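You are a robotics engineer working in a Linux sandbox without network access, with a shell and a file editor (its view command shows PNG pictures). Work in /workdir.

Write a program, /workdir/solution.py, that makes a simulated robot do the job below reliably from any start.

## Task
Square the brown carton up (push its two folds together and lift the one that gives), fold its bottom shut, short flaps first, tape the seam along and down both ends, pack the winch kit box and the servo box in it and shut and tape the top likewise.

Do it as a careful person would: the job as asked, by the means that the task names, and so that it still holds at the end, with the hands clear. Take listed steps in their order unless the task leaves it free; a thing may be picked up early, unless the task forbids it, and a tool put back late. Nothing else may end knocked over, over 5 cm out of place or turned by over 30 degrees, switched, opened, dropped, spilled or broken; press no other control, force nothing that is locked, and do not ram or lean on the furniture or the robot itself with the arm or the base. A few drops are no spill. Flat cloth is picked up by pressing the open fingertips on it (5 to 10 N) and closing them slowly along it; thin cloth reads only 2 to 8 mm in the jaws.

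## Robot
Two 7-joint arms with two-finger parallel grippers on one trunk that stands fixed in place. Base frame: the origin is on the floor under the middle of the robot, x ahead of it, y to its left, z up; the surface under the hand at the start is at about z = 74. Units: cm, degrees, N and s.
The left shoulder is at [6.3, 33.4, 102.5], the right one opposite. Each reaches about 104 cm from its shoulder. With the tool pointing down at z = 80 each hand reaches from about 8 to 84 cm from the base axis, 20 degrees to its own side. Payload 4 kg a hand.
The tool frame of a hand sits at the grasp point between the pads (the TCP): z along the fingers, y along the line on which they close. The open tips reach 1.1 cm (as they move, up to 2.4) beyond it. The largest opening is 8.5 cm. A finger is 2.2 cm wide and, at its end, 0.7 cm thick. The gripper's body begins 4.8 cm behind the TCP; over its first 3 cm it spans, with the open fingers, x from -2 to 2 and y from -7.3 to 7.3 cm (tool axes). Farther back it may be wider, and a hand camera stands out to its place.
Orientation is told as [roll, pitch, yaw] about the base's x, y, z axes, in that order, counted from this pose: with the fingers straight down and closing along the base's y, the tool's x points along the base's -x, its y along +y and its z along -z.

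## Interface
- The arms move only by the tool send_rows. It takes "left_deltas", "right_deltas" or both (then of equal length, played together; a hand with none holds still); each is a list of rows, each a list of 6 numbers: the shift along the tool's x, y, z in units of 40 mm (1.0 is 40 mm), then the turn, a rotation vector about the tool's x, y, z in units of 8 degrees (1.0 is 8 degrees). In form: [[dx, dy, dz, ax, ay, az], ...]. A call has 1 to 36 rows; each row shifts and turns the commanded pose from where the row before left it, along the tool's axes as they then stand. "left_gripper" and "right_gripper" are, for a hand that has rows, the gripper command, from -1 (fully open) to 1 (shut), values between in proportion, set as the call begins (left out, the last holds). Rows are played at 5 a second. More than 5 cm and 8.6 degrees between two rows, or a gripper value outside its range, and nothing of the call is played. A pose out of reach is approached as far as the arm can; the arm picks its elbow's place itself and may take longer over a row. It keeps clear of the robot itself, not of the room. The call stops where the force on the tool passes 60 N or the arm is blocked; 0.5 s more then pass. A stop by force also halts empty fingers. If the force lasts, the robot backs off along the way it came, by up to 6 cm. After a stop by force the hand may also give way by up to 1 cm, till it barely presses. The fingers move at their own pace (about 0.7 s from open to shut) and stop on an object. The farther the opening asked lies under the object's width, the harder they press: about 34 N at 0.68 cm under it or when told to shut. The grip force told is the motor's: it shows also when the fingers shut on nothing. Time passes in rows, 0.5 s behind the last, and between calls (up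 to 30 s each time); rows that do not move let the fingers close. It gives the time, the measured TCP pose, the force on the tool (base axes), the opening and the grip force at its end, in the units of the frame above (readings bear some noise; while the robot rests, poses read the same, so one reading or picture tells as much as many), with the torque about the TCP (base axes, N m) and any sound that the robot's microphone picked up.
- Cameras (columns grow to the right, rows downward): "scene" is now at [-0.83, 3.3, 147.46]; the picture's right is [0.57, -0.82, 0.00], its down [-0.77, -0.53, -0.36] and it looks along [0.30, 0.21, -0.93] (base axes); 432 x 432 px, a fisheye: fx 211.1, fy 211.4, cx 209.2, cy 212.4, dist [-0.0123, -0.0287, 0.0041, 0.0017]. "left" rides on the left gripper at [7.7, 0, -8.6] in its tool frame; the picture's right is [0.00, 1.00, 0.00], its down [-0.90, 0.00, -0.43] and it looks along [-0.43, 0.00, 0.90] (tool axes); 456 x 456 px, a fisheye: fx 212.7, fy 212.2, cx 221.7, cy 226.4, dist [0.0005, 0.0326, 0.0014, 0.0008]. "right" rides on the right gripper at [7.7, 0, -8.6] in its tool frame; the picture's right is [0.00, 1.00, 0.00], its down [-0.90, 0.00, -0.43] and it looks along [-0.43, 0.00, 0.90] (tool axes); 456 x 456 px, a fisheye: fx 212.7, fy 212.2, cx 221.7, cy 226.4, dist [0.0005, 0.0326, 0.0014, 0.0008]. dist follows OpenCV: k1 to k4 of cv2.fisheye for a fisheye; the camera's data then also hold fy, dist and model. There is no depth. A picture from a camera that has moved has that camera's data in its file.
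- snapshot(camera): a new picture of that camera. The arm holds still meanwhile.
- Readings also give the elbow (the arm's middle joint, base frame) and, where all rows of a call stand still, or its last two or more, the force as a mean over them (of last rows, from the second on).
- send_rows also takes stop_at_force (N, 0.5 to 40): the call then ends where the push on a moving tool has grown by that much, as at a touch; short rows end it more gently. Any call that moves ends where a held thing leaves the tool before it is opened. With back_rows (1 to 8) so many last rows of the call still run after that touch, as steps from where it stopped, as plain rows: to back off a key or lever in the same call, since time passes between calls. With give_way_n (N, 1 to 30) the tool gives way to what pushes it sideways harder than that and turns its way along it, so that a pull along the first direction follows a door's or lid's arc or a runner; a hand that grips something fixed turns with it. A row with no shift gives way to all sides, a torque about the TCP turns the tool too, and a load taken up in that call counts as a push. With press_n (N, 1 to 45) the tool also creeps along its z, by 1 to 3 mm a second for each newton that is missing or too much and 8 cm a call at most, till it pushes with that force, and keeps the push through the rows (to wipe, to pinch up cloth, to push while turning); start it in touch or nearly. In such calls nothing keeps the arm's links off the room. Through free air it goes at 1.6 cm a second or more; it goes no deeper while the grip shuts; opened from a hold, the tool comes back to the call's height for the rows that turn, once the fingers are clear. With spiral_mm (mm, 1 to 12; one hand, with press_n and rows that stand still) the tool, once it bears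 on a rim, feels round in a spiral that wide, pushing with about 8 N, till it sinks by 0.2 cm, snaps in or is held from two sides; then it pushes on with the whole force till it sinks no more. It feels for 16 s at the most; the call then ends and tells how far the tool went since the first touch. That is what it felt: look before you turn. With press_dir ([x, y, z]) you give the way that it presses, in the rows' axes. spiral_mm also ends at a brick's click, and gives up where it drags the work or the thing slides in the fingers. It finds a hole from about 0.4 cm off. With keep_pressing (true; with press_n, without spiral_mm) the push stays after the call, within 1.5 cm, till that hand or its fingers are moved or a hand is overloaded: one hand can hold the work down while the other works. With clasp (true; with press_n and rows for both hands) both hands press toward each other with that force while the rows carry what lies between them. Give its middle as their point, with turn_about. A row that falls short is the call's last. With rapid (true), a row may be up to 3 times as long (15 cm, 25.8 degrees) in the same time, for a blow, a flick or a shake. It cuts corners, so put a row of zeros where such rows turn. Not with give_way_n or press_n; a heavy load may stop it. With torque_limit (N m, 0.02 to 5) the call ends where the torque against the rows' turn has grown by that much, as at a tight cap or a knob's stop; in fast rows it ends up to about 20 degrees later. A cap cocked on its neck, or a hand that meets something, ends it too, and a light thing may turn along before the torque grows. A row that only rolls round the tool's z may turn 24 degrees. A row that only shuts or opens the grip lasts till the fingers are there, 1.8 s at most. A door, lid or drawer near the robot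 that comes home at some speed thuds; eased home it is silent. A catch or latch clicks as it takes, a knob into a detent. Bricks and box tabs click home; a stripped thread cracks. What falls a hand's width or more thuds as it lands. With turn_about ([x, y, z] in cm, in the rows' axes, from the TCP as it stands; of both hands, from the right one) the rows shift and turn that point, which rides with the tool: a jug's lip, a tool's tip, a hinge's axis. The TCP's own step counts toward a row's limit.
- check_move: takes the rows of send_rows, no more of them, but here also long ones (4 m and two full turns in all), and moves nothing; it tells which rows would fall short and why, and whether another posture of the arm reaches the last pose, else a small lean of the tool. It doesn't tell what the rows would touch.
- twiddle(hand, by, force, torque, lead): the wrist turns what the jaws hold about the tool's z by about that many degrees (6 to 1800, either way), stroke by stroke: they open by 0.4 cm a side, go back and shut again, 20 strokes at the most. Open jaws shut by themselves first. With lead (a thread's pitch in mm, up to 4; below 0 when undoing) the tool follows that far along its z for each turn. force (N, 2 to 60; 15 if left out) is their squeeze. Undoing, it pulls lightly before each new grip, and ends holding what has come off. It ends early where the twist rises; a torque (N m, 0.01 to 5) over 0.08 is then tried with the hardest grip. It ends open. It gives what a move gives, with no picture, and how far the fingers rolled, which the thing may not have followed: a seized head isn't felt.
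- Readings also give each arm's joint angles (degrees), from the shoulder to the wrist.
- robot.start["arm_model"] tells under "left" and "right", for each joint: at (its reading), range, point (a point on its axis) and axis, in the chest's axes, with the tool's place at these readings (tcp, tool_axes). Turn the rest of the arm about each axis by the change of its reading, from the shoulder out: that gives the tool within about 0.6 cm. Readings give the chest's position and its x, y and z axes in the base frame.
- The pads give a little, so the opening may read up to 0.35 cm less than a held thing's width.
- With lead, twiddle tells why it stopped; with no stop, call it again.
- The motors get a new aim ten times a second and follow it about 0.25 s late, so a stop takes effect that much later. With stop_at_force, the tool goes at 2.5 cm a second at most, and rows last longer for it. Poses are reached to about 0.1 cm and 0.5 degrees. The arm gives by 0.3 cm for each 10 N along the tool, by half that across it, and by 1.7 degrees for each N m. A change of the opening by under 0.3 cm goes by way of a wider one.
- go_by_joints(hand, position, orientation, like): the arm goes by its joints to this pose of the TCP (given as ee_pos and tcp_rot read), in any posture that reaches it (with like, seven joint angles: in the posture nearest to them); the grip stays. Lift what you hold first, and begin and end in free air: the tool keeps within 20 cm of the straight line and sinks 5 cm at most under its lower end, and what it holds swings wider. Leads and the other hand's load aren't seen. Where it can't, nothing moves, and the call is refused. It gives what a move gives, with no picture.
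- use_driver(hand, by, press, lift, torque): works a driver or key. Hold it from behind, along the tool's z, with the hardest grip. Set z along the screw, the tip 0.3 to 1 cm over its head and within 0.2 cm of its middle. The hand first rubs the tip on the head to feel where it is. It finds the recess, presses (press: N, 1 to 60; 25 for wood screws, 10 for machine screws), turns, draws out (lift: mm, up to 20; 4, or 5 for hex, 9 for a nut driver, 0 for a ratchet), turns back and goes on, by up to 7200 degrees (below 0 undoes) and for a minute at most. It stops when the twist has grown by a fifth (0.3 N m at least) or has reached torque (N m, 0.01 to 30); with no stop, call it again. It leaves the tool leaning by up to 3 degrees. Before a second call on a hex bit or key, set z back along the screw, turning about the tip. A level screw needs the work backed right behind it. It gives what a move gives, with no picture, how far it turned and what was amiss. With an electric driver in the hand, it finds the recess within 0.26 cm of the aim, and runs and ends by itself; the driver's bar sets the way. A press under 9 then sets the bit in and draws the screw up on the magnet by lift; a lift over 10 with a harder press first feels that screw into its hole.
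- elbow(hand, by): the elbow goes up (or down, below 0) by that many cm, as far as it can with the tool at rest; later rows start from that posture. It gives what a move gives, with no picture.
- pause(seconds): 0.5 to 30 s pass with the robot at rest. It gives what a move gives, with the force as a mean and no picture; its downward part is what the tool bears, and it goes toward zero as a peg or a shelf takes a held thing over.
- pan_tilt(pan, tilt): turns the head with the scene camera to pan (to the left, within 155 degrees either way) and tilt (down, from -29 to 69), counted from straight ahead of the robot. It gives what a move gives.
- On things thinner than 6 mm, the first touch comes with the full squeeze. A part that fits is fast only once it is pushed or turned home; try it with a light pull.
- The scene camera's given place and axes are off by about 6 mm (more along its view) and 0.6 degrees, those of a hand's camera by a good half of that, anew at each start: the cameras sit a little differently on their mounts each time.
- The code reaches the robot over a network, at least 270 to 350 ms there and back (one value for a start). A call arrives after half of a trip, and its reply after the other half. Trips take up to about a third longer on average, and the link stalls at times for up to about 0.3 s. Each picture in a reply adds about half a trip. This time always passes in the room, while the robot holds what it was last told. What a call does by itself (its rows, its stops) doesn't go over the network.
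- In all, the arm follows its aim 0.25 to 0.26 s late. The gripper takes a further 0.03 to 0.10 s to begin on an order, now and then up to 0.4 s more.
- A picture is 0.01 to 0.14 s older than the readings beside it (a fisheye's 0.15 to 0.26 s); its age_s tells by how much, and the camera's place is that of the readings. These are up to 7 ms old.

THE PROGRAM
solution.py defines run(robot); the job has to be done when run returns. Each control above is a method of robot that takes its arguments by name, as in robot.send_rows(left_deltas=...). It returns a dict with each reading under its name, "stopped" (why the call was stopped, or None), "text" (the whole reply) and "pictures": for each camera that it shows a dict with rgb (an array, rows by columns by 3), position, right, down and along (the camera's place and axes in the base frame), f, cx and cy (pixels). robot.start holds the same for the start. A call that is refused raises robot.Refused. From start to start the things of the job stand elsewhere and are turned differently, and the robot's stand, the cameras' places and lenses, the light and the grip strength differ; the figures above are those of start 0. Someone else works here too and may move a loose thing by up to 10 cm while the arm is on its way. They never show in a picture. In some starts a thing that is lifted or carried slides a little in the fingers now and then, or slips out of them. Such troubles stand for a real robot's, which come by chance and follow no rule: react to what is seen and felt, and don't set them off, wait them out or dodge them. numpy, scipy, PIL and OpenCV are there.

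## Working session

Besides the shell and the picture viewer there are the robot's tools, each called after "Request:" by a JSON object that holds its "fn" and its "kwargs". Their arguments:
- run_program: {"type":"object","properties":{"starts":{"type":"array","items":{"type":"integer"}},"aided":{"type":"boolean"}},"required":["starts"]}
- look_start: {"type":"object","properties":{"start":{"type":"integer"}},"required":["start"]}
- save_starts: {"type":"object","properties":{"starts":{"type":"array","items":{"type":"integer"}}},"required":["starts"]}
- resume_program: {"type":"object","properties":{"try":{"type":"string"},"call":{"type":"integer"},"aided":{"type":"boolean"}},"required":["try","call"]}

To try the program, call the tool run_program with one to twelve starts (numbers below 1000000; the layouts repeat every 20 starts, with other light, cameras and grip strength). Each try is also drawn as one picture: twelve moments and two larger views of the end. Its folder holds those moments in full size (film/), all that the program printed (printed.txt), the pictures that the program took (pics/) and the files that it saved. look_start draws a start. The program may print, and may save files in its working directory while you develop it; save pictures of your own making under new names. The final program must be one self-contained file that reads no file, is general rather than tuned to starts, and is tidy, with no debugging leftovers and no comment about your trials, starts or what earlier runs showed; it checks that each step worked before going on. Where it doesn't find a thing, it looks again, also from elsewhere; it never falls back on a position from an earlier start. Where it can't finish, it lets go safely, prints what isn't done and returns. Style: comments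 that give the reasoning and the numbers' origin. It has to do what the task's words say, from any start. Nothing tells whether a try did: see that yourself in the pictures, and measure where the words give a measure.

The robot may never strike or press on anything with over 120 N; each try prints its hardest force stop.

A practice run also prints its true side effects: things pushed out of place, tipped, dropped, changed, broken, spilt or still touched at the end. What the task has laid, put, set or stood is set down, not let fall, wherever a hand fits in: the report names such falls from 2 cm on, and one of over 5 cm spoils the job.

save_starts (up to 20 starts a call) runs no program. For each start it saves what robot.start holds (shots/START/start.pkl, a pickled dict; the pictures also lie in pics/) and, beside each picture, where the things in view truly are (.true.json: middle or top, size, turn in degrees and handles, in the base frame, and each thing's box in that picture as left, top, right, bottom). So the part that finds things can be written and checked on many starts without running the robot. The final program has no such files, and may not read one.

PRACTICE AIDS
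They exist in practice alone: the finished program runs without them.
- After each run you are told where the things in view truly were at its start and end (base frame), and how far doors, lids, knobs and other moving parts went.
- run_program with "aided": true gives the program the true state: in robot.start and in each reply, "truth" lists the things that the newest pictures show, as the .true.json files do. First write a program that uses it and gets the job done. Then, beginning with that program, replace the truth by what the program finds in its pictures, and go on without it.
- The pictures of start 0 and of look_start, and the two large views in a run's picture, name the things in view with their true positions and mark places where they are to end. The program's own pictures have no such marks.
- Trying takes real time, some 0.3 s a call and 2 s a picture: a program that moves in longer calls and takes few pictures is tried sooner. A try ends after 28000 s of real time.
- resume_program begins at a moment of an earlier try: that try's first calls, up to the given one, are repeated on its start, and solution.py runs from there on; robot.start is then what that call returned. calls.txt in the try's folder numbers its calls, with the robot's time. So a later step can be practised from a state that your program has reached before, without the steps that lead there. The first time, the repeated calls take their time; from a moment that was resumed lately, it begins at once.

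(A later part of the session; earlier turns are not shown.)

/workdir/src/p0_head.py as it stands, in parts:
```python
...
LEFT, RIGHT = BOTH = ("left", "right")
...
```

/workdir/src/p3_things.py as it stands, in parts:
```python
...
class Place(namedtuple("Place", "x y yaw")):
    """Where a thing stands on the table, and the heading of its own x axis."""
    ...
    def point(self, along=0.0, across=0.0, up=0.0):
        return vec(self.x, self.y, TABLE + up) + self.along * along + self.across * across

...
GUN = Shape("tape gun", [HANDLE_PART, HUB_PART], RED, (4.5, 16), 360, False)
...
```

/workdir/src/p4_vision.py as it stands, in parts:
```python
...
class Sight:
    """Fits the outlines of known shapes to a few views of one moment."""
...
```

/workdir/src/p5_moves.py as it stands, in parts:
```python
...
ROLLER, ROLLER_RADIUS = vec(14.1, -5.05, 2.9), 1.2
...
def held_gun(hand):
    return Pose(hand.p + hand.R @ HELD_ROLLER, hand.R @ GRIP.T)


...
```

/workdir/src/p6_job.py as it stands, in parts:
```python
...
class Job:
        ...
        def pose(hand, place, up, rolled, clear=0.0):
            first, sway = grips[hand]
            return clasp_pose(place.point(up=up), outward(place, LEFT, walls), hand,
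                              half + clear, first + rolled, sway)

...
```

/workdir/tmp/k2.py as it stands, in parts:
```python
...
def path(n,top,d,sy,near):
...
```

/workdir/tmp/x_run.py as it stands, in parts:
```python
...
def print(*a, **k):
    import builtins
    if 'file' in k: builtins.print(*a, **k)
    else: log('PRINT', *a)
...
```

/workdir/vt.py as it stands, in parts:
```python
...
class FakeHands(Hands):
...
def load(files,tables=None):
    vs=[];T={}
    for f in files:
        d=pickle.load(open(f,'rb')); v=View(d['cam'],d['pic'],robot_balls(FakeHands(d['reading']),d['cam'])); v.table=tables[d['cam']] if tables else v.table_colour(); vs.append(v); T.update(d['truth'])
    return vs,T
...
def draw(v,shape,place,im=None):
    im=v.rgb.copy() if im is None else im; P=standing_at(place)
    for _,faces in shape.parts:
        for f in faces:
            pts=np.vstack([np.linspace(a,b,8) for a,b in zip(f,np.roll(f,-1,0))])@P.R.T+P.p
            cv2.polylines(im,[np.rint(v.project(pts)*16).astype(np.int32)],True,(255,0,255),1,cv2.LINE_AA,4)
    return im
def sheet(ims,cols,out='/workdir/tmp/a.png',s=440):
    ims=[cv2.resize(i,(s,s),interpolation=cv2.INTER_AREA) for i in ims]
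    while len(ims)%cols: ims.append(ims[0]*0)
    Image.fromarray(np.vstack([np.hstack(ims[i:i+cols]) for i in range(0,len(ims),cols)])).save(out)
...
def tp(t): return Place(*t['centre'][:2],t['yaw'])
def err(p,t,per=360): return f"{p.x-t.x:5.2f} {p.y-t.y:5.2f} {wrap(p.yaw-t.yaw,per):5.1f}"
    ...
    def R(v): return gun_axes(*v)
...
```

```bash
cd /workdir && sed -n 381,743p src/p6_job.py
```

```text
        def pinch(place):
            return Pose(place.point(0, -WIDTH / 2, rim_height(self.on_flaps) + 4.5),
                        frame(-Z, place.along))

        path = [pinch(place) for place in glide(start, goal, 30)]
        hands.reach({RIGHT: [shifted(path[0], 12 * Z)] + path[::4]}, {RIGHT: 5.5})
        self.still_there()
        hands.move({RIGHT: shifted(path[0], 6 * Z)})
        if hands.move({RIGHT: path[0]}, step=0.5, stop_at_force=4):
            raise Trouble("a finger met the flap's edge")
        hands.jaws({RIGHT: SHUT})
        hands.play({RIGHT: path})
        self.carton = goal
        hands.jaws({RIGHT: 4})
        self.withdraw({RIGHT: 7 * Z})
        self.watch()
        if abs(self.find_carton().yaw - goal.yaw) > 8 or self.carton.distance(goal) > 3:
            raise Trouble("the carton did not follow")

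    # ---- flaps

    def fold(self, walls, radius, leans, angle, rests):
        """Folds two opposite flaps at once, so that their pushes on the light carton cancel.

        rests gives the short and the long flaps' angles before and after, by these flaps' own.
        """
        hands, carton = self.hands, self.carton
        half = (WIDTH if walls == "long" else LENGTH) / 2
        rim = rim_height(self.on_flaps) + (0.1 if walls == "long" else -0.25)

        def poses(hand, angles, clear=0.0):
            out = outward(carton, hand, walls)
            return [flap_pose(carton.point(up=rim) + out * half, -out, a, radius,
                              np.interp(a, [100, 165], leans), clear) for a in angles]

        ready = {hand: poses(hand, [0], 3)[0] for hand in BOTH}
        hands.reach({hand: [shifted(ready[hand], 9 * Z), ready[hand]] + poses(hand, [90, angle])
                     for hand in (RIGHT, LEFT)}, dict.fromkeys(BOTH, SHUT))
        self.still_there()
        self.forms = {key: standing_carton(self.on_flaps, *flaps) for key, flaps in rests.items()}
        hands.move(ready, step=2)
        angles = np.linspace(0, angle, int(angle / 4.6))
        jammed = hands.move({hand: poses(hand, angles) for hand in BOTH}, stop_at_force=14)
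        reached = min(angles[nearest(poses(hand, angles), hands.pose(hand))] for hand in BOTH)
        # Back the way they came, as far as the flaps spring up.
        back = np.linspace(reached, max(reached - 70, 0), 10)
        hands.move({hand: poses(hand, back) for hand in BOTH})
        self.withdraw({hand: 3 * Z + 3 * outward(carton, hand, walls) for hand in BOTH})
        self.watch()
        self.find_carton()
        if jammed and reached < angle - 12 or not self.form:
            raise Trouble(f"the {walls} flaps did not go down")
        self.expect(*rests[self.form])

    def fold_short(self):
        """They spring back by 64 degrees; from 160 they rest flat, under the long flaps' way."""
        self.fold("short", 5.5, (20, 3), 171, {a: (a, 0) for a in (0, 95)})

    def fold_long(self):
        """They stop on the short flaps and spring back to 50 degrees."""
        self.fold("long", 5.0, (30, 30), 96, {a: (95, a) for a in (0, 45)})

    def spread_flaps(self):
        """Bends the long flaps outward: hand and camera are a little wider than the carton."""
        hands, carton = self.hands, self.carton

        def tip(hand, out, up):
            way = outward(carton, hand, "long")
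            return putting(carton.point(up=rim_height(False) + up) + out * way, leaning(-way, 25), TIP)

        hands.reach({hand: [tip(hand, 8, 17), tip(hand, 4, 5), tip(hand, 8, 5)]
                     for hand in (RIGHT, LEFT)}, dict.fromkeys(BOTH, SHUT))
        self.still_there()
        hands.move({hand: tip(hand, 4, 9) for hand in BOTH})
        # Pushed out by 21 degrees, they rest at 11 and give 1.5 cm a side.
        hands.move({hand: [tip(hand, 4, 5), tip(hand, 8, 5), tip(hand, 5, 5), tip(hand, 5, 9)]
                    for hand in BOTH}, step=0.6)
        self.withdraw(dict.fromkeys(BOTH, 2 * Z))
        self.watch()
        self.expect(0, -11)
        self.find_carton()

    # ---- packing

    def pack(self, box, on):
        """Sets a box crosswise in the middle, where the short flaps can swing down past it."""
        hands = self.hands
        # The hand spans 5.5 cm behind the fingers and 8.4 toward the camera: centre that span.
        ahead = 1.45

        def inside(way):
            place = self.carton._replace(yaw=self.carton.yaw + 90).turned_near(way)
            pose = shifted(self.box_grasp(box, place, ahead), (CARD + on) * Z)
            return [Pose(at_height(pose.p, TABLE + 26), pose.R), pose]

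        def carry(place):
            """Up and beside the carton. The camera then turns to the side that it is nearer to."""
            grasp = self.box_grasp(box, place, ahead)
            return ([shifted(grasp, 7 * Z), Pose(self.bench.point(along=27, up=26), grasp.R)]
                    + inside(math.copysign(90, wrap(place.yaw))))

        def packed():
            """Whether a patch of the box's colour, a quarter of its top, shows in the carton."""
            sight = self.eyes.look()
            self.find_carton(sight=sight)
            return sight.colour_inside(box.shape.colour, self.carton) > box.length * box.width / 8

        if not (self.tries and packed()):
            place = self.pick(box, ahead, carry)
            hands.move({LEFT: carry(place)[:2]}, step=2)
            self.find_carton(sight=self.eyes.look("scene", RIGHT))
            over, down = carry(place)[2:]
            hands.move({LEFT: over}, step=2, turn=6)
            self.set_down(LEFT, down, box.width + 1.2)
            hands.move({LEFT: over}, step=1.5)
            self.withdraw({LEFT: 0 * Z})
            self.watch()
            if not packed():
                raise Trouble(f"the {box.shape.name} is not seen in the carton")

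    # ---- the tape gun

    def seam(self):
        return Seam(self.carton, rim_height(self.on_flaps) + 0.3)

    def gun_path(self, poses, step, turn):
        return through(self.hands.aim[RIGHT], *map(holding, poses),
                       step=step, turn=turn, pivot=HELD_ROLLER)

    def steer(self, poses, step=3.0, turn=6.0, **options):
        """Moves the gun through these poses of its own."""
        return self.hands.play({RIGHT: self.gun_path(poses, step, turn)}, **options)

    def over_seam(self):
        """Where the gun waits: 3 cm higher than the tips of the half-open flaps."""
        return self.seam().pose(10, 9, 84)

    def take_gun(self):
        hands, seam = self.hands, self.seam()
        for _ in range(4):
            seen = self.gun
            poses = raising(seen, self.bench) + [self.over_seam(), seam.pose(13, -5, 84),
                                                 seam.pose(-11, 1, 78), seam.pose(-12, -3, 44),
                                                 seam.pose(-13, -5, 55)]
            # Less aslant than at the grasp, the hand's camera sees the whole gun.
            above = Pose(seen.point(*GRASP) + 16 * Z, gun_axes(seen.yaw, -15) @ GRIP)
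            hands.reach({RIGHT: [above] + list(map(holding, poses))}, {RIGHT: 5.5})
            if self.find_gun(self.eyes.look("scene", RIGHT)).distance(seen) < 2.5:
                break
        flat, *rolled, hanging = raising(self.gun, self.bench)
        hands.move({RIGHT: shifted(holding(flat), 5 * Z)})
        if hands.move({RIGHT: holding(flat)}, step=0.5, stop_at_force=5):
            raise Trouble("a finger met the tape gun")
        self.grip(RIGHT, (HANDLE - 0.4, HANDLE + 0.4), "tape gun")
        self.gun_home = self.gun_home or self.gun
        self.put_back = self.put_gun_back
        seated = self.eyes.view(RIGHT)
        self.steer(rolled, 2, 4)
        self.steer([shifted(rolled[-1], 6 * Z), hanging])
        return seated

    def lift_gun(self):
        """Off the carton and up; tape that is not cut tears on the way."""
        seam, gun = self.seam(), held_gun(self.hands.pose(RIGHT))
        s, up = seam.where(gun)
        if abs((gun.p - seam.middle) @ seam.across) > 5 or up > 8:
            return
        self.hands.at_rest(RIGHT)
        slope = max(math.degrees(math.asin(-gun.R[2, 0])), 44)
        if up < 0 and abs(s) > LENGTH / 2 - 2:
            s += math.copysign(2.5, s)
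            self.steer([seam.pose(s, up, slope), seam.pose(s, 2, slope)], 1.5, 4)
        self.steer([seam.pose(np.clip(s, -12, 15), 9, 80)], 1.5, 4)

    def put_gun_back(self):
        hands = self.hands
        flat, *rolled, hanging = raising(self.gun_home, self.bench)
        here = held_gun(hands.pose(RIGHT))
        if np.linalg.norm((here.p - self.carton.point())[:2]) < 22:
            top = self.over_seam().p[2]
            self.steer([Pose(at_height(pose.p, top), pose.R) for pose in (here, hanging)])
        self.steer([shifted(rolled[-1], 8 * Z), shifted(rolled[-1], 4 * Z)])
        self.steer(rolled[-1:], 0.5, stop_at_force=4)
        self.steer(rolled[::-1] + [flat], 2, 4)
        hands.loaded.discard(RIGHT)
        self.gun = self.gun_home
        hands.jaws({RIGHT: 5.5})
        self.withdraw({RIGHT: 5 * Z}, 22)

    # ---- taping

    def hold_poses(self, seam):
        """Open left fingertips on the flaps, the hand leaning out of the gun's way: first a finger
        on each flap, near the seam's end; then both on the left flap, by its hinge."""
        def hold(point, inward, lean, gap):
            pose = putting(point, leaning(inward, lean), vec(1.1, 0, tip_length(gap)))
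            return Pose(pose.p, pose.R @ rot(Z, 180))

        return (hold(seam.middle - 6.5 * seam.along, unit(seam.along - seam.across), 20, 8),
                hold(seam.middle + 5.8 * seam.across, -seam.across, 35, 7))

    def roller(self, seam):
        return seam.where(held_gun(self.hands.pose(RIGHT)))

    def bear(self, seam, push, force, give):
        """Brings the roller to bear on a face that gives by so much; tells where it touched.

        The push builds up by only 1 mm a second for each newton missing, and rolling off too
        early would tear the tape.
        """
        hands = self.hands
        if not hands.shift({RIGHT: 3.5 * push}, step=0.25, stop_at_force=2.5):
            raise Trouble("the roller did not meet the carton")
        touch = self.roller(seam)
        hands.press(RIGHT, [shifted(hands.aim[RIGHT], give * push)] * 14, push, force)
        return touch

    def roll(self, seam, s, up, slope, push, force, step=0.4):
        """Rolls to s or up, whichever is given, pressing the roller on along push.

        Tells whether the tape was heard to rip off its roll, which it does every 2.3 cm.
        """
        hands, now, before = self.hands, self.roller(seam), self.hands.count("rip")
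        goal = seam.pose(now[0] if s is None else s, now[1] if up is None else up, slope)
        hands.press(RIGHT, self.gun_path([goal], step, 3), push, force)
        if (held_gun(hands.pose(RIGHT)).p - goal.p) @ push > 2.5 or hands.gap(RIGHT) > HANDLE + 0.8:
            raise Trouble("the roller has left its way")
        return hands.count("rip") > before

    def lay_strip(self, seated):
        """One strip: up the far wall, along the seam toward the robot and down the near wall.

        Tape sticks where the roller presses with about 5 N, and bridges 2 cm without. Pushed
        across its length, the gun pries the fingers open (at 5 cm times the grip force), so it
        points at each face as nearly as the room round the carton allows.
        """
        hands, seam = self.hands, self.seam()
        along, across, radius = seam.along, seam.across, ROLLER_RADIUS
        astride, aside = self.hold_poses(seam)
        leaving = [shifted(aside, 3 * Z), shifted(aside, 12 * Z + 10 * across)]
        self.steer([self.over_seam(), seam.pose(15, 9, 86)])
        hands.reach({LEFT: [shifted(astride, 12 * Z + 18 * across), shifted(astride, 12 * Z), astride,
                            aside, *leaving, self.watch_pose(LEFT)]}, {LEFT: 8})
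        self.still_there("scene", LEFT)
        hands.move({LEFT: [shifted(astride, 12 * Z), shifted(astride, 6 * Z)]})
        hands.move({LEFT: astride}, step=0.4, stop_at_force=14)
        hands.press(LEFT, [hands.aim[LEFT]] * 4, -Z, 14, keep_pressing=True)
        if swapped_share(seated, self.eyes.view(RIGHT)) > 0.25:
            raise Trouble("the tape gun has slid in the fingers")

        self.steer([seam.pose(14.5, -1, 86), seam.pose(13.6, -5.2, 86)], 2)
        hands.heard.clear()
        far = self.bear(seam, -along, 7, 0.6)[0] - radius
        if abs(far - LENGTH / 2) > 1.5:
            raise Trouble("the far wall is not where it was seen")
        near = far - LENGTH - CARD + 0.1
        stuck = [self.roll(seam, None, -0.5, 86, -along, 7)]
        hands.shift({RIGHT: 2.8 * Z}, step=0.5)
        hands.at_rest(RIGHT)
        # It lands well inside the edge, or the push would squeeze it back off.
        self.steer([seam.pose(far - 1.3, 2.3, 82)], 0.5)
        self.bear(seam, -Z, 8, 0)
        self.roll(seam, far - 6.8, None, 82, -Z, 8, 0.6)

        # These 7 cm of tape hold the flaps, so the left hand can leave the seam.
        hands.jaws({LEFT: OPEN})
        hands.shift({LEFT: 5 * Z}, step=1.5)
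        hands.move({LEFT: [shifted(hands.aim[LEFT], 12 * across + 3 * Z),
                           shifted(aside, 5 * Z + 5 * across), shifted(aside, Z)]}, {LEFT: 7}, step=3)
        hands.press(LEFT, [hands.aim[LEFT]] * 7, -Z, 14, keep_pressing=True)
        hands.press(RIGHT, [hands.aim[RIGHT]] * 6, -Z, 8)
        stuck.append(self.roll(seam, near + 0.5, None, 78, -Z, 8, 0.6))

        # In a hop round the edge, past the lip that the long flaps' ends make there.
        top = self.roller(seam)[1] - radius
        hands.shift({RIGHT: 0.9 * Z}, step=0.5)
        hands.at_rest(RIGHT)
        for slope in (24, 29, 34, 39, 44):
            hop = [seam.pose(near - 1, top + 1.6, 50), seam.pose(near - 1.9, top + 0.3, slope),
                   seam.pose(near - 1.9, top - 1.4, slope)]
            if hands.reaches(RIGHT, self.gun_path(hop + [shifted(hop[-1], -4 * Z)], 2, 6)):
                break
        self.steer(hop, 1.5, 5)
        self.bear(seam, along, 7, 0.3)
        stuck.append(self.roll(seam, None, top - 5.4, slope, along, 7))
        torn = hands.count("snap")

        # At a slope of about 50 degrees the blade meets the wall and cuts.
        for slope in (44, *range(49, 66, 4)):
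            self.roll(seam, None, None, slope, along, 5, 1.0)
            if hands.count("snap") > torn:
                break
        cut = hands.count("snap") > torn
        self.lift_gun()
        self.eyes.view(RIGHT)  #DEV
        hands.move({LEFT: leaving}, step=1.5)
        self.watch(LEFT)
        return all(stuck) and cut and not torn

    def tape(self):
        goal = self.seam_place()
        self.forms = {a: standing_carton(self.on_flaps, 95, a) for a in (45, 90)}
        if self.carton.distance(goal) > 3 or abs(self.carton.yaw - goal.yaw) > 8:
            height = rim_height(self.on_flaps) - 2.5
            self.carry("long", (height, height), goal, 0, LEVEL_CLASP)
        if not self.tries:
            self.gun_home = None
        seated = self.take_gun()
        self.find_carton(sight=self.eyes.look("scene", LEFT))
        whole = self.lay_strip(seated)
        self.put_gun_back()
        self.watch()
        self.find_carton()
        if not whole or self.form != 90:
            raise Trouble("the strip of tape is not whole")
        self.expect(95, 90)

    # ---- the whole

    def steps(self):
        def shut(end):
            return [(f"fold the {end}'s short flaps", self.fold_short),
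                    ("turn the seam toward the robot", lambda: self.swivel(self.seam_place())),
                    (f"fold the {end}'s long flaps", self.fold_long),
                    (f"tape the {end}", self.tape)]

        return ([("find the things", self.survey), ("square the carton up", self.square_up),
                 ("stand the carton up", self.stand_up)]
                + shut("bottom")
                + [("turn the carton over", self.turn_over), ("spread the flaps", self.spread_flaps),
                   ("pack the winch kit box", lambda: self.pack(WINCH, 0.0)),
                   ("pack the servo box", lambda: self.pack(SERVO, WINCH.height)),
                   ("turn the short flaps toward the hands",
                    lambda: self.swivel(self.bench._replace(yaw=-90)))]
                + shut("top"))

    def let_go(self):
        """Brings both hands clear from wherever a step broke off; a load is put down first."""
        hands = self.hands
        if RIGHT in hands.loaded:
            self.lift_gun()
        for hand in sorted(set(BOTH) - hands.loaded):
            if hands.gap(hand) > 0.15 and hands.reading[hand + "_grip_force"] > 5:
                hands.jaws({hand: min(hands.gap(hand) + 2, OPEN)})
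            self.withdraw({hand: -4 * hands.pose(hand).R[:, 2]})
        if hands.loaded:
            self.put_back()
        if self.bench:
            self.watch()

    def attempt(self, step):
        """Does a step; after a mishap it clears the hands, looks afresh and begins again."""
        for self.tries in range(4):
            try:
                if self.tries and self.bench:
                    self.let_go()
                    self.find_carton()
                step()
                return True
            except Trouble as trouble:
                print(f"Trouble: {trouble}.")
        return False
```

```bash
cd /workdir && cat tmp/x_drop.py && cat vt.py && cat tmp/t2.py && cat lg.py && ls runs | tail -30 && nproc
```

```text
TAIL = vec(-13.4, -1.7, 2.9)
def gun_truth(r):
    t = r.truth['red tape gun']; c = np.array(t['centre']); h = np.array(t['handles'][0])
    return t, c, h
def fetch(job, r, gun, flipped, home):
    hands = job.hands
    tail = gun.point(TAIL[0], TAIL[1] * (-1 if flipped else 1), 2.9)
    reach = 15.3 - TAIL[0]
    def arc(tail, along, R, angles, extra=0):
        return [Pose(tail + along * reach * (1 - cos(a)) + Z * ((reach + extra) * sin(a) - 2.9 * (1 - cos(a))), R) for a in angles]
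    turn = wrap(home.yaw - gun.yaw + 180 * flipped)
    def plan(sign):
        R = frame(-Z, sign * gun.along); R2 = rot(Z, turn) @ R
        up = arc(tail, gun.along, R, range(0, 91, 10), 2.0)
        down = arc(home.point(*TAIL), home.along, R2, range(90, -1, -5))
        return [shifted(up[0], 12 * Z)] + up + [shifted(down[0], 2 * Z)] + down
    sign = max((1, -1), key=lambda s: hands.lasting(RIGHT, plan(s))[0])
    P = plan(sign)
    log('  sign', sign, 'merit', hands.lasting(RIGHT, P)[0], 'turn', turn)
    hands.reach({RIGHT: P}, {RIGHT: 5})
    hands.move({RIGHT: shifted(P[1], 5 * Z)})
    if hands.move({RIGHT: P[1]}, step=0.5, stop_at_force=5): raise Trouble('met')
    hands.jaws({RIGHT: 1.85}); hands.loaded.add(RIGHT)
    log('  grip', hands.gap(RIGHT), hands.reading['right_grip_force'])
    hands.move({RIGHT: P[2:11]}, step=2)
    hands.picture('scene'); log('  hang', r.truth['red tape gun'], hands.pose(RIGHT).p, hands.force(RIGHT))
    hands.move({RIGHT: P[11]}, step=2, turn=5)
    hands.picture('scene'); log('  over', r.truth['red tape gun'], hands.pose(RIGHT).p, hands.force(RIGHT))
    hands.move({RIGHT: P[12:]}, step=2)
    log('  down', hands.force(RIGHT))
    hands.loaded.clear(); hands.jaws({RIGHT: 5}); job.withdraw({RIGHT: 5 * Z}, 22)

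def run(robot):
    r = Spy(robot); r.verbose = False
    job = Job(r); H = job.hands
    job.survey(); job.carton = job.bench._replace(yaw=6)
    rng = np.random.default_rng(int(abs(job.gun.x * 1000)))
    try:
      for k in range(5):
        r.tag = f'd{k}'
        steer = job.steer; calls = []
        def fake(poses, *a, **kw):
            calls.append(poses)
            if len(calls) == 1: return steer(poses, *a, **kw)
        job.steer = fake
        job.take_gun(); job.steer = steer
        path = job.gun_path(calls[1], 3.0, 6.0)
        n = int(rng.integers(1, len(path) + 1))
        H.play({RIGHT: path[:n]})
        z = held_gun(H.pose(RIGHT)).p[2] - TABLE
        H.loaded.clear(); H.jaws({RIGHT: 6}); job.withdraw({RIGHT: -4 * H.pose(RIGHT).R[:, 2]}); job.watch(RIGHT)
        H.reach({LEFT: [job.watch_pose(LEFT)]})
        job.eyes.look()
        t, c, h = gun_truth(r)
        log(k, f'DROP row {n}/{len(path)} roller z {z:.0f}', t)
        if 20 < t['tilt'] < 160 or c[2] < 70: break
        side = np.cross(heading(t['yaw']), h - c)[2]
        fetch(job, r, Place(c[0], c[1], t['yaw']), side > 0, job.gun_home)
        job.watch(RIGHT); r.tag = f'e{k}'; s = job.eyes.look('scene', RIGHT)
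        log('  RESULT', r.truth['red tape gun'], job.gun_home)
        job.gun = job.gun_home; job.find_gun(s)
    except Trouble as e: log('TROUBLE', e)
"""offline vision test helpers"""
import sys,pickle,glob,time,types
import numpy as np,cv2
from PIL import Image
src=''.join(open(f).read() for f in sorted(glob.glob('/workdir/src/p[0-9]*.py')))+open('/workdir/src/hook.py').read()
exec(compile(src,'sol','exec'))
class FakeHands(Hands):
    def __init__(s,reading): s.reading=reading; s.arm={h:Arm(ARM0,h) for h in BOTH}
def load(files,tables=None):
    vs=[];T={}
    for f in files:
        d=pickle.load(open(f,'rb')); v=View(d['cam'],d['pic'],robot_balls(FakeHands(d['reading']),d['cam'])); v.table=tables[d['cam']] if tables else v.table_colour(); vs.append(v); T.update(d['truth'])
    return vs,T
PAL=np.array([[255,0,255],[128,128,128],[255,255,255],[80,80,80],[30,30,30],[200,140,60],[255,0,0],[0,200,0],[0,0,255],[0,180,180]],np.uint8)
def cls(v): return PAL[colour_classes(v.rgb,v.table)*v.clear]
def draw(v,shape,place,im=None):
    im=v.rgb.copy() if im is None else im; P=standing_at(place)
    for _,faces in shape.parts:
        for f in faces:
            pts=np.vstack([np.linspace(a,b,8) for a,b in zip(f,np.roll(f,-1,0))])@P.R.T+P.p
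            cv2.polylines(im,[np.rint(v.project(pts)*16).astype(np.int32)],True,(255,0,255),1,cv2.LINE_AA,4)
    return im
def sheet(ims,cols,out='/workdir/tmp/a.png',s=440):
    ims=[cv2.resize(i,(s,s),interpolation=cv2.INTER_AREA) for i in ims]
    while len(ims)%cols: ims.append(ims[0]*0)
    Image.fromarray(np.vstack([np.hstack(ims[i:i+cols]) for i in range(0,len(ims),cols)])).save(out)
def flat_truth(T):
    t=T['brown carton inside']; yaw=t['yaw']; ef=heading(yaw+90); el=np.cross(Z,ef); c=vec(*t['top'])+ef*4.5-el*7.5
    return Place(c[0],c[1],yaw)
def tp(t): return Place(*t['centre'][:2],t['yaw'])
def err(p,t,per=360): return f"{p.x-t.x:5.2f} {p.y-t.y:5.2f} {wrap(p.yaw-t.yaw,per):5.1f}"
def views(d,files):
    sts=sorted(glob.glob(d+'/state*.pkl'))
    vs,T=load(files)
    return vs,T
def gun_pose(t):
    c=np.array(t['centre']); h=np.array(t['handles'][0])
    def R(v): return gun_axes(*v)
    def cost(v):
        r=R(v); return np.sum((r@vec(-9.3,-1.7,0)-(h-c))**2)+((math.degrees(math.acos(np.clip(r[2,2],-1,1)))-t['tilt'])/6)**2+(wrap(v[0]-t['yaw'])/6*math.hypot(r[0,0],r[1,0]))**2
    b=min((minimize(cost,[t['yaw'],0,ro],method='Nelder-Mead') for ro in (0,90,180,-90)),key=lambda m:m.fun)
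    return Pose(c-R(b.x)@vec(0,0,2.9),R(b.x)),b.x,b.fun
def drawp(v,shape,P,im=None,sc=1):
    im=v.rgb.copy() if im is None else im
    im=cv2.resize(im,None,fx=sc,fy=sc,interpolation=cv2.INTER_CUBIC)
    for _,faces in shape.parts:
        for f in faces[:6] if len(faces)<=6 else faces[:2]:
            pts=np.vstack([np.linspace(a,b,4) for a,b in zip(f,np.roll(f,-1,0))])@P.R.T+P.p
            cv2.polylines(im,[np.rint(((v.project(pts)+.5)*sc-.5)*16).astype(np.int32)],True,(255,0,255),1,cv2.LINE_AA,4)
    return im
def around(v,im,p,sc,size=330):
    c=(v.project(p)*sc).astype(int); im=np.pad(im,((size,size),(size,size),(0,0)))
    c=np.clip(c,0,im.shape[0]-2*size)+size
    return im[c[1]-size//2:c[1]+size//2,c[0]-size//2:c[0]+size//2]
import sys; sys.path.insert(0,'/workdir')
from vt import *
ims=[]
for s in (0,12,34,17):
    fs=sorted(glob.glob(f'runs/066_start{s}/v*_d*.pkl'))[-3:]
    vs,T=load(fs); P,a,f=gun_pose(T['red tape gun']); print(s,a,f)
    for v in vs:
        sh=fallen_gun((v.position-P.p)@P.R[:,2]>2.9); sc=3 if v.camera!='right' else 1
        ims.append(around(v,drawp(v,sh,P,sc=sc),P.p,sc))
sheet([ims[i*3+j] for j in range(3) for i in range(4)],4,s=330)
#!/usr/bin/env python3
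"""lg.py run[_start] [steps a-b] [-v]: log digest"""
import sys,glob,re
a=[x for x in sys.argv[1:] if x!='-v']; v='-v' in sys.argv
lo,hi=(map(int,(a[1].split('-')*2)[:2]) if len(a)>1 else (0,99))
for d in sorted(glob.glob(f'/workdir/runs/{a[0]}*')):
    if '_start' in a[0] and not d.endswith(a[0]): continue
    print('#####',d[14:]); st=0
    for l in open(d+'/log.txt'):
        l=l.rstrip(); m=re.match(r'== (\d+)',l)
        if m: st=int(m[1])
        if not(lo<=st<=hi) and not l.startswith('FAILED'): continue
        if l.startswith('  #'):
            if not v: continue
            l=re.sub(r'!! stopped: stopped in row (\d+) of (\d+)[^|]*?(grew|changed)[^|]*',r'!T\1/\2',l).replace('stop_at_force','saf').replace('press_n','pr')
        if 'SEE' in l:
            k=l.split()[1][:3]; head,t=l.split('TRUE'); parts=t.split('|')
            l=head+(parts[0] if k=='car' else '')+''.join(p for p in parts[1:] if p.strip().startswith({'car':'bro','tap':'red'}.get(k,k)))
        print(l[:250])
057_start33
057_start34
058_start31
058_start34
059_start15
059_start26
059_start34
059_start4
060_start34
061_start34
062_start15
062_start26
062_start34
062_start4
063_start15
063_start26
063_start34
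063_start4
064_start15
064_start26
064_start34
064_start4
065_start24
065_start26
065_start4
065_start7
066_start0
066_start12
066_start17
066_start34
2
```

```bash
cd /workdir && cat > tmp/t3.py <<'E'
import sys; sys.path.insert(0,'/workdir')
from vt import *
ims=[]
for d in sorted(glob.glob('runs/06[2-4]_start*')):
    st=sorted(glob.glob(d+'/state*.pkl'))
    err_,tab=pickle.load(open(st[-1],'rb'))['eyes']
    for f in sorted(glob.glob(d+'/v*_s06_right.pkl')+glob.glob(d+'/v*_s15_right.pkl')):
        D=pickle.load(open(f,'rb')); r=D['reading']
        if not(1.9<r['right_finger_gap']<2.5 and r['right_ee_pos'][2]<79): continue
        vs,T=load([f],tab); v=vs[0]; H=FakeHands(r); v.position+=H.pose(RIGHT).R@err_[RIGHT]
        t=tp(T['red tape gun'])
        g=held_gun(H.pose(RIGHT)); yaw=math.degrees(math.atan2(g.R[1,0],g.R[0,0])); o=g.p-g.R@ROLLER
        exp=Place(o[0],o[1],yaw); out=[]
        for off in (0,2,-3):
            fit=Sight([v]).fit(GUN,Place(*exp.point(off)[:2],yaw)); out.append(f'{(fit.place.point()-t.point())@t.along:5.2f} {(fit.place.point()-t.point())@t.across:5.2f} {fit.place.yaw-t.yaw:5.1f} q{fit.share:.2f}')
        print(d[5:],f[-19:-10],'grasp err',err(exp,t),'|',' | '.join(out))
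        ims.append(draw(v,GUN,t))
sheet(ims[:6],3,s=400)
E
python3 tmp/t3.py
```

```text
Traceback (most recent call last):
  File "/workdir/tmp/t3.py", line 6, in <module>
    err_,tab=pickle.load(open(st[-1],'rb'))['eyes']
                              ~~^^^^
IndexError: list index out of range
```

```bash
cd /workdir && sed -i "s/    err_,tab=/    if not st: continue\n    err_,tab=/" tmp/t3.py && python3 tmp/t3.py
```

```text
063_start15 /v154_s06 grasp err  0.25  0.03   0.1 |  0.36  0.09  -0.4 q0.91 |  0.34  0.07  -0.1 q0.88 |  0.28  0.50  -6.7 q0.92
063_start26 /v145_s06 grasp err -0.09  0.02   0.1 |  2.17 -0.46   3.5 q0.80 |  2.21 -0.44   2.4 q0.80 |  1.62  0.69 -15.8 q0.82
063_start34 /v125_s06 grasp err  0.24 -0.03   0.5 |  1.12  0.07   1.8 q0.70 |  0.81 -0.42  10.7 q0.70 |  1.83  1.14 -25.7 q0.64
063_start4 /v124_s06 grasp err -0.07 -0.04  -0.3 |  0.43  0.20  -1.9 q0.93 |  0.30  0.05   0.9 q0.89 |  0.48  0.12  -0.3 q0.92
064_start15 /v141_s06 grasp err  0.42  0.03   0.6 |  0.72  0.01   1.6 q0.92 |  0.59  0.04   0.5 q0.89 |  0.70  0.02   1.5 q0.92
064_start15 /v331_s15 grasp err  0.24 -0.00  -0.1 |  0.65  0.09  -0.4 q0.91 |  0.57  0.09  -0.5 q0.89 |  0.68  1.55 -22.5 q0.93
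064_start15 /v403_s15 grasp err  0.02 -0.07  -0.3 |  0.55  0.30  -3.4 q0.91 |  0.68  0.22  -2.1 q0.87 |  0.54  0.34  -4.0 q0.91
064_start15 /v474_s15 grasp err  0.06  0.02   0.6 |  0.63  0.14  -0.8 q0.92 |  0.66  0.09   0.1 q0.88 |  0.60  0.11  -0.4 q0.91
064_start15 /v545_s15 grasp err  0.38  0.01   0.7 |  0.39  0.18  -1.9 q0.92 |  0.45  0.07   0.2 q0.92 |  0.40  0.20  -2.0 q0.92
064_start26 /v145_s06 grasp err  0.11 -0.04  -0.1 |  1.11 -0.09   2.5 q0.88 |  0.98 -0.10   2.9 q0.88 |  1.04 -0.14   3.1 q0.87
064_start26 /v347_s15 grasp err  0.02  0.07   0.3 |  1.67 -0.03  -4.5 q0.76 |  2.20 -0.63   6.9 q0.78 |  1.35  0.92 -20.3 q0.75
064_start26 /v417_s15 grasp err  0.15  0.03   0.5 |  2.36 -0.49   2.5 q0.77 |  2.34 -0.52   2.3 q0.75 |  1.23  1.00 -21.3 q0.80
064_start26 /v486_s15 grasp err  0.23  0.03   0.5 |  1.68  0.03  -1.5 q0.85 |  2.36 -0.66  11.1 q0.83 |  1.73 -0.07  -1.0 q0.79
064_start34 /v100_s06 grasp err  0.23  0.07   0.7 |  1.24  0.14  -0.1 q0.71 |  0.83 -0.13   6.8 q0.74 |  0.72  1.31 -16.5 q0.78
064_start34 /v297_s15 grasp err  0.08  0.01   0.8 |  2.41 -0.32   5.5 q0.64 |  1.76 -0.81  18.0 q0.67 |  1.87  0.72 -10.7 q0.70
064_start34 /v365_s15 grasp err  0.07  0.01   0.1 |  1.00  0.16   0.5 q0.60 |  0.62 -0.23   7.8 q0.65 |  0.99  1.37 -20.0 q0.68
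064_start34 /v435_s15 grasp err  0.05  0.01   0.5 |  2.32 -0.27   0.5 q0.63 |  2.41 -0.32   0.1 q0.58 |  1.09  0.51  -7.9 q0.74
064_start34 /v503_s15 grasp err -0.05 -0.10  -0.4 |  0.89  0.22  -1.7 q0.66 |  0.47 -0.19   5.2 q0.68 |  0.67  0.13   0.3 q0.69
064_start4 /v126_s06 grasp err  0.25  0.02  -0.5 |  0.15  0.07  -0.2 q0.93 |  0.06  0.05  -0.1 q0.90 |  0.16  0.09  -0.4 q0.93
```

```bash
cd /workdir && grep -n -B9 -A6 "slipped" runs/064_start26/log.txt | cut -c1-260 | tail -50; grep -n -i "slip\|slid" runs/06[2-5]*/printed.txt runs/06[2-5]*/log.txt | cut -c1-200 | head -30; ls runs/064_start26 | grep -v pkl
```

```text
502-  #522 1219s send3 press_n=5 R[23.2,-16.6,95.4] F[0.5,0.2,-4.9] g2.23 q[-42,82,-29,122,-34,79,31] 
503-  #523 1221s send2 press_n=5 R[24.6,-16.5,96.3] F[-6.2,-0.8,-1.7] g2.23 q[-41,81,-29,121,-36,82,27] !! heard: snap
504-  #524 1223s send8  R[22.2,-16.7,103.9] F[-0.5,0.6,-3.8] g2.23 q[-44,70,-33,131,-40,81,27] 
505-  #525 1226s send12  R[34.3,-15.8,113.0] F[-0.3,0.3,-4.5] g2.18 q[-40,58,-35,124,-63,95,-5] 
506-  #527 1228s send12  L[45.1,-8.0,86.5] F[0.6,0.1,-0.1] g7.03 q[5,44,-42,105,3,16,49] !! stopped in row 3 (left hand): the held thing left the tool; the commanded pose is now the measured one
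507-  #528 1232s send12  L[44.0,1.8,98.7] F[0.1,0.2,0.4] g7.03 q[-20,30,-59,106,-4,35,57] 
508-  #529 1237s send24  L[51.1,10.1,107.9] F[0.1,0.3,0.4] g7.03 q[-8,23,-17,86,-36,70,-85] 
509-  #530 1242s send20  R[49.0,-38.6,109.7] F[-0.4,0.0,-3.8] g2.18 q[-60,59,-30,93,-61,102,7] 
510-  #531 1244s send9  R[47.9,-38.5,97.0] F[-1.2,-0.3,0.7] g0.0 q[-57,64,-26,84,-43,97,20] !! heard: thud | stopped in row 7 (right hand): the held thing left the tool; the commanded pose is now the measured one
511:PRINT Trouble: the load slipped out of the hand.
512-  #532 1246s send3  L[51.1,12.6,111.0] F[-0.2,0.4,1.1] g7.03 q[-10,21,-16,83,-35,76,-86] 
513-  #533 1248s send5  R[48.1,-42.5,104.9] F[-0.4,-0.5,-0.2] g0.0 q[-59,58,-27,78,-46,106,11] 
514-  #534 1249s pan_  
515-  #535 1252s send11  L[45.1,10.1,108.0] F[-0.2,0.0,-0.8] g7.03 q[-9,15,-17,97,-39,68,-82] R[44.8,-38.0,108.2] F[0.3,0.1,-0.8] g0.0 q[-39,23,-10,85,-30,94,-56] 
516-  #536 look backT=90 backW=91 frontT=90 leftT=92 leftW=89 rightT=94 rightW=89 | bro [46.9, -21.6, 79.2] y-174 t90 
517-  SEE#538 carton [90] 46.01,-13.89,5.6 f0.71 f0.90 t0.4  TRUE backT=90 backW=91 frontT=90 leftT=92 leftW=89 rightT=94 rightW=89 | bro [46.9, -21.6, 79.2] y-174 t90 | red [64.2, -21.2, 76.9] y-106 t0 
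runs/064_start26/log.txt:511:PRINT Trouble: the load slipped out of the hand.
runs/064_start4/log.txt:209:PRINT Trouble: the load slipped out of the hand.
runs/064_start4/log.txt:242:PRINT Trouble: the load slipped out of the hand.
runs/064_start4/log.txt:258:PRINT Trouble: the load slipped out of the hand.
runs/065_start24/log.txt:11:4 2.2 TROUBLE the load slipped out of the hand [32.97 16.67 89.25] [] t 154.9
runs/065_start7/log.txt:18:7 3.7 TROUBLE the load slipped out of the hand [36.12 20.31 85.85] [] t 238.0
calls.txt
film
film.png
log.txt
pics
printed.txt
solution.py
```

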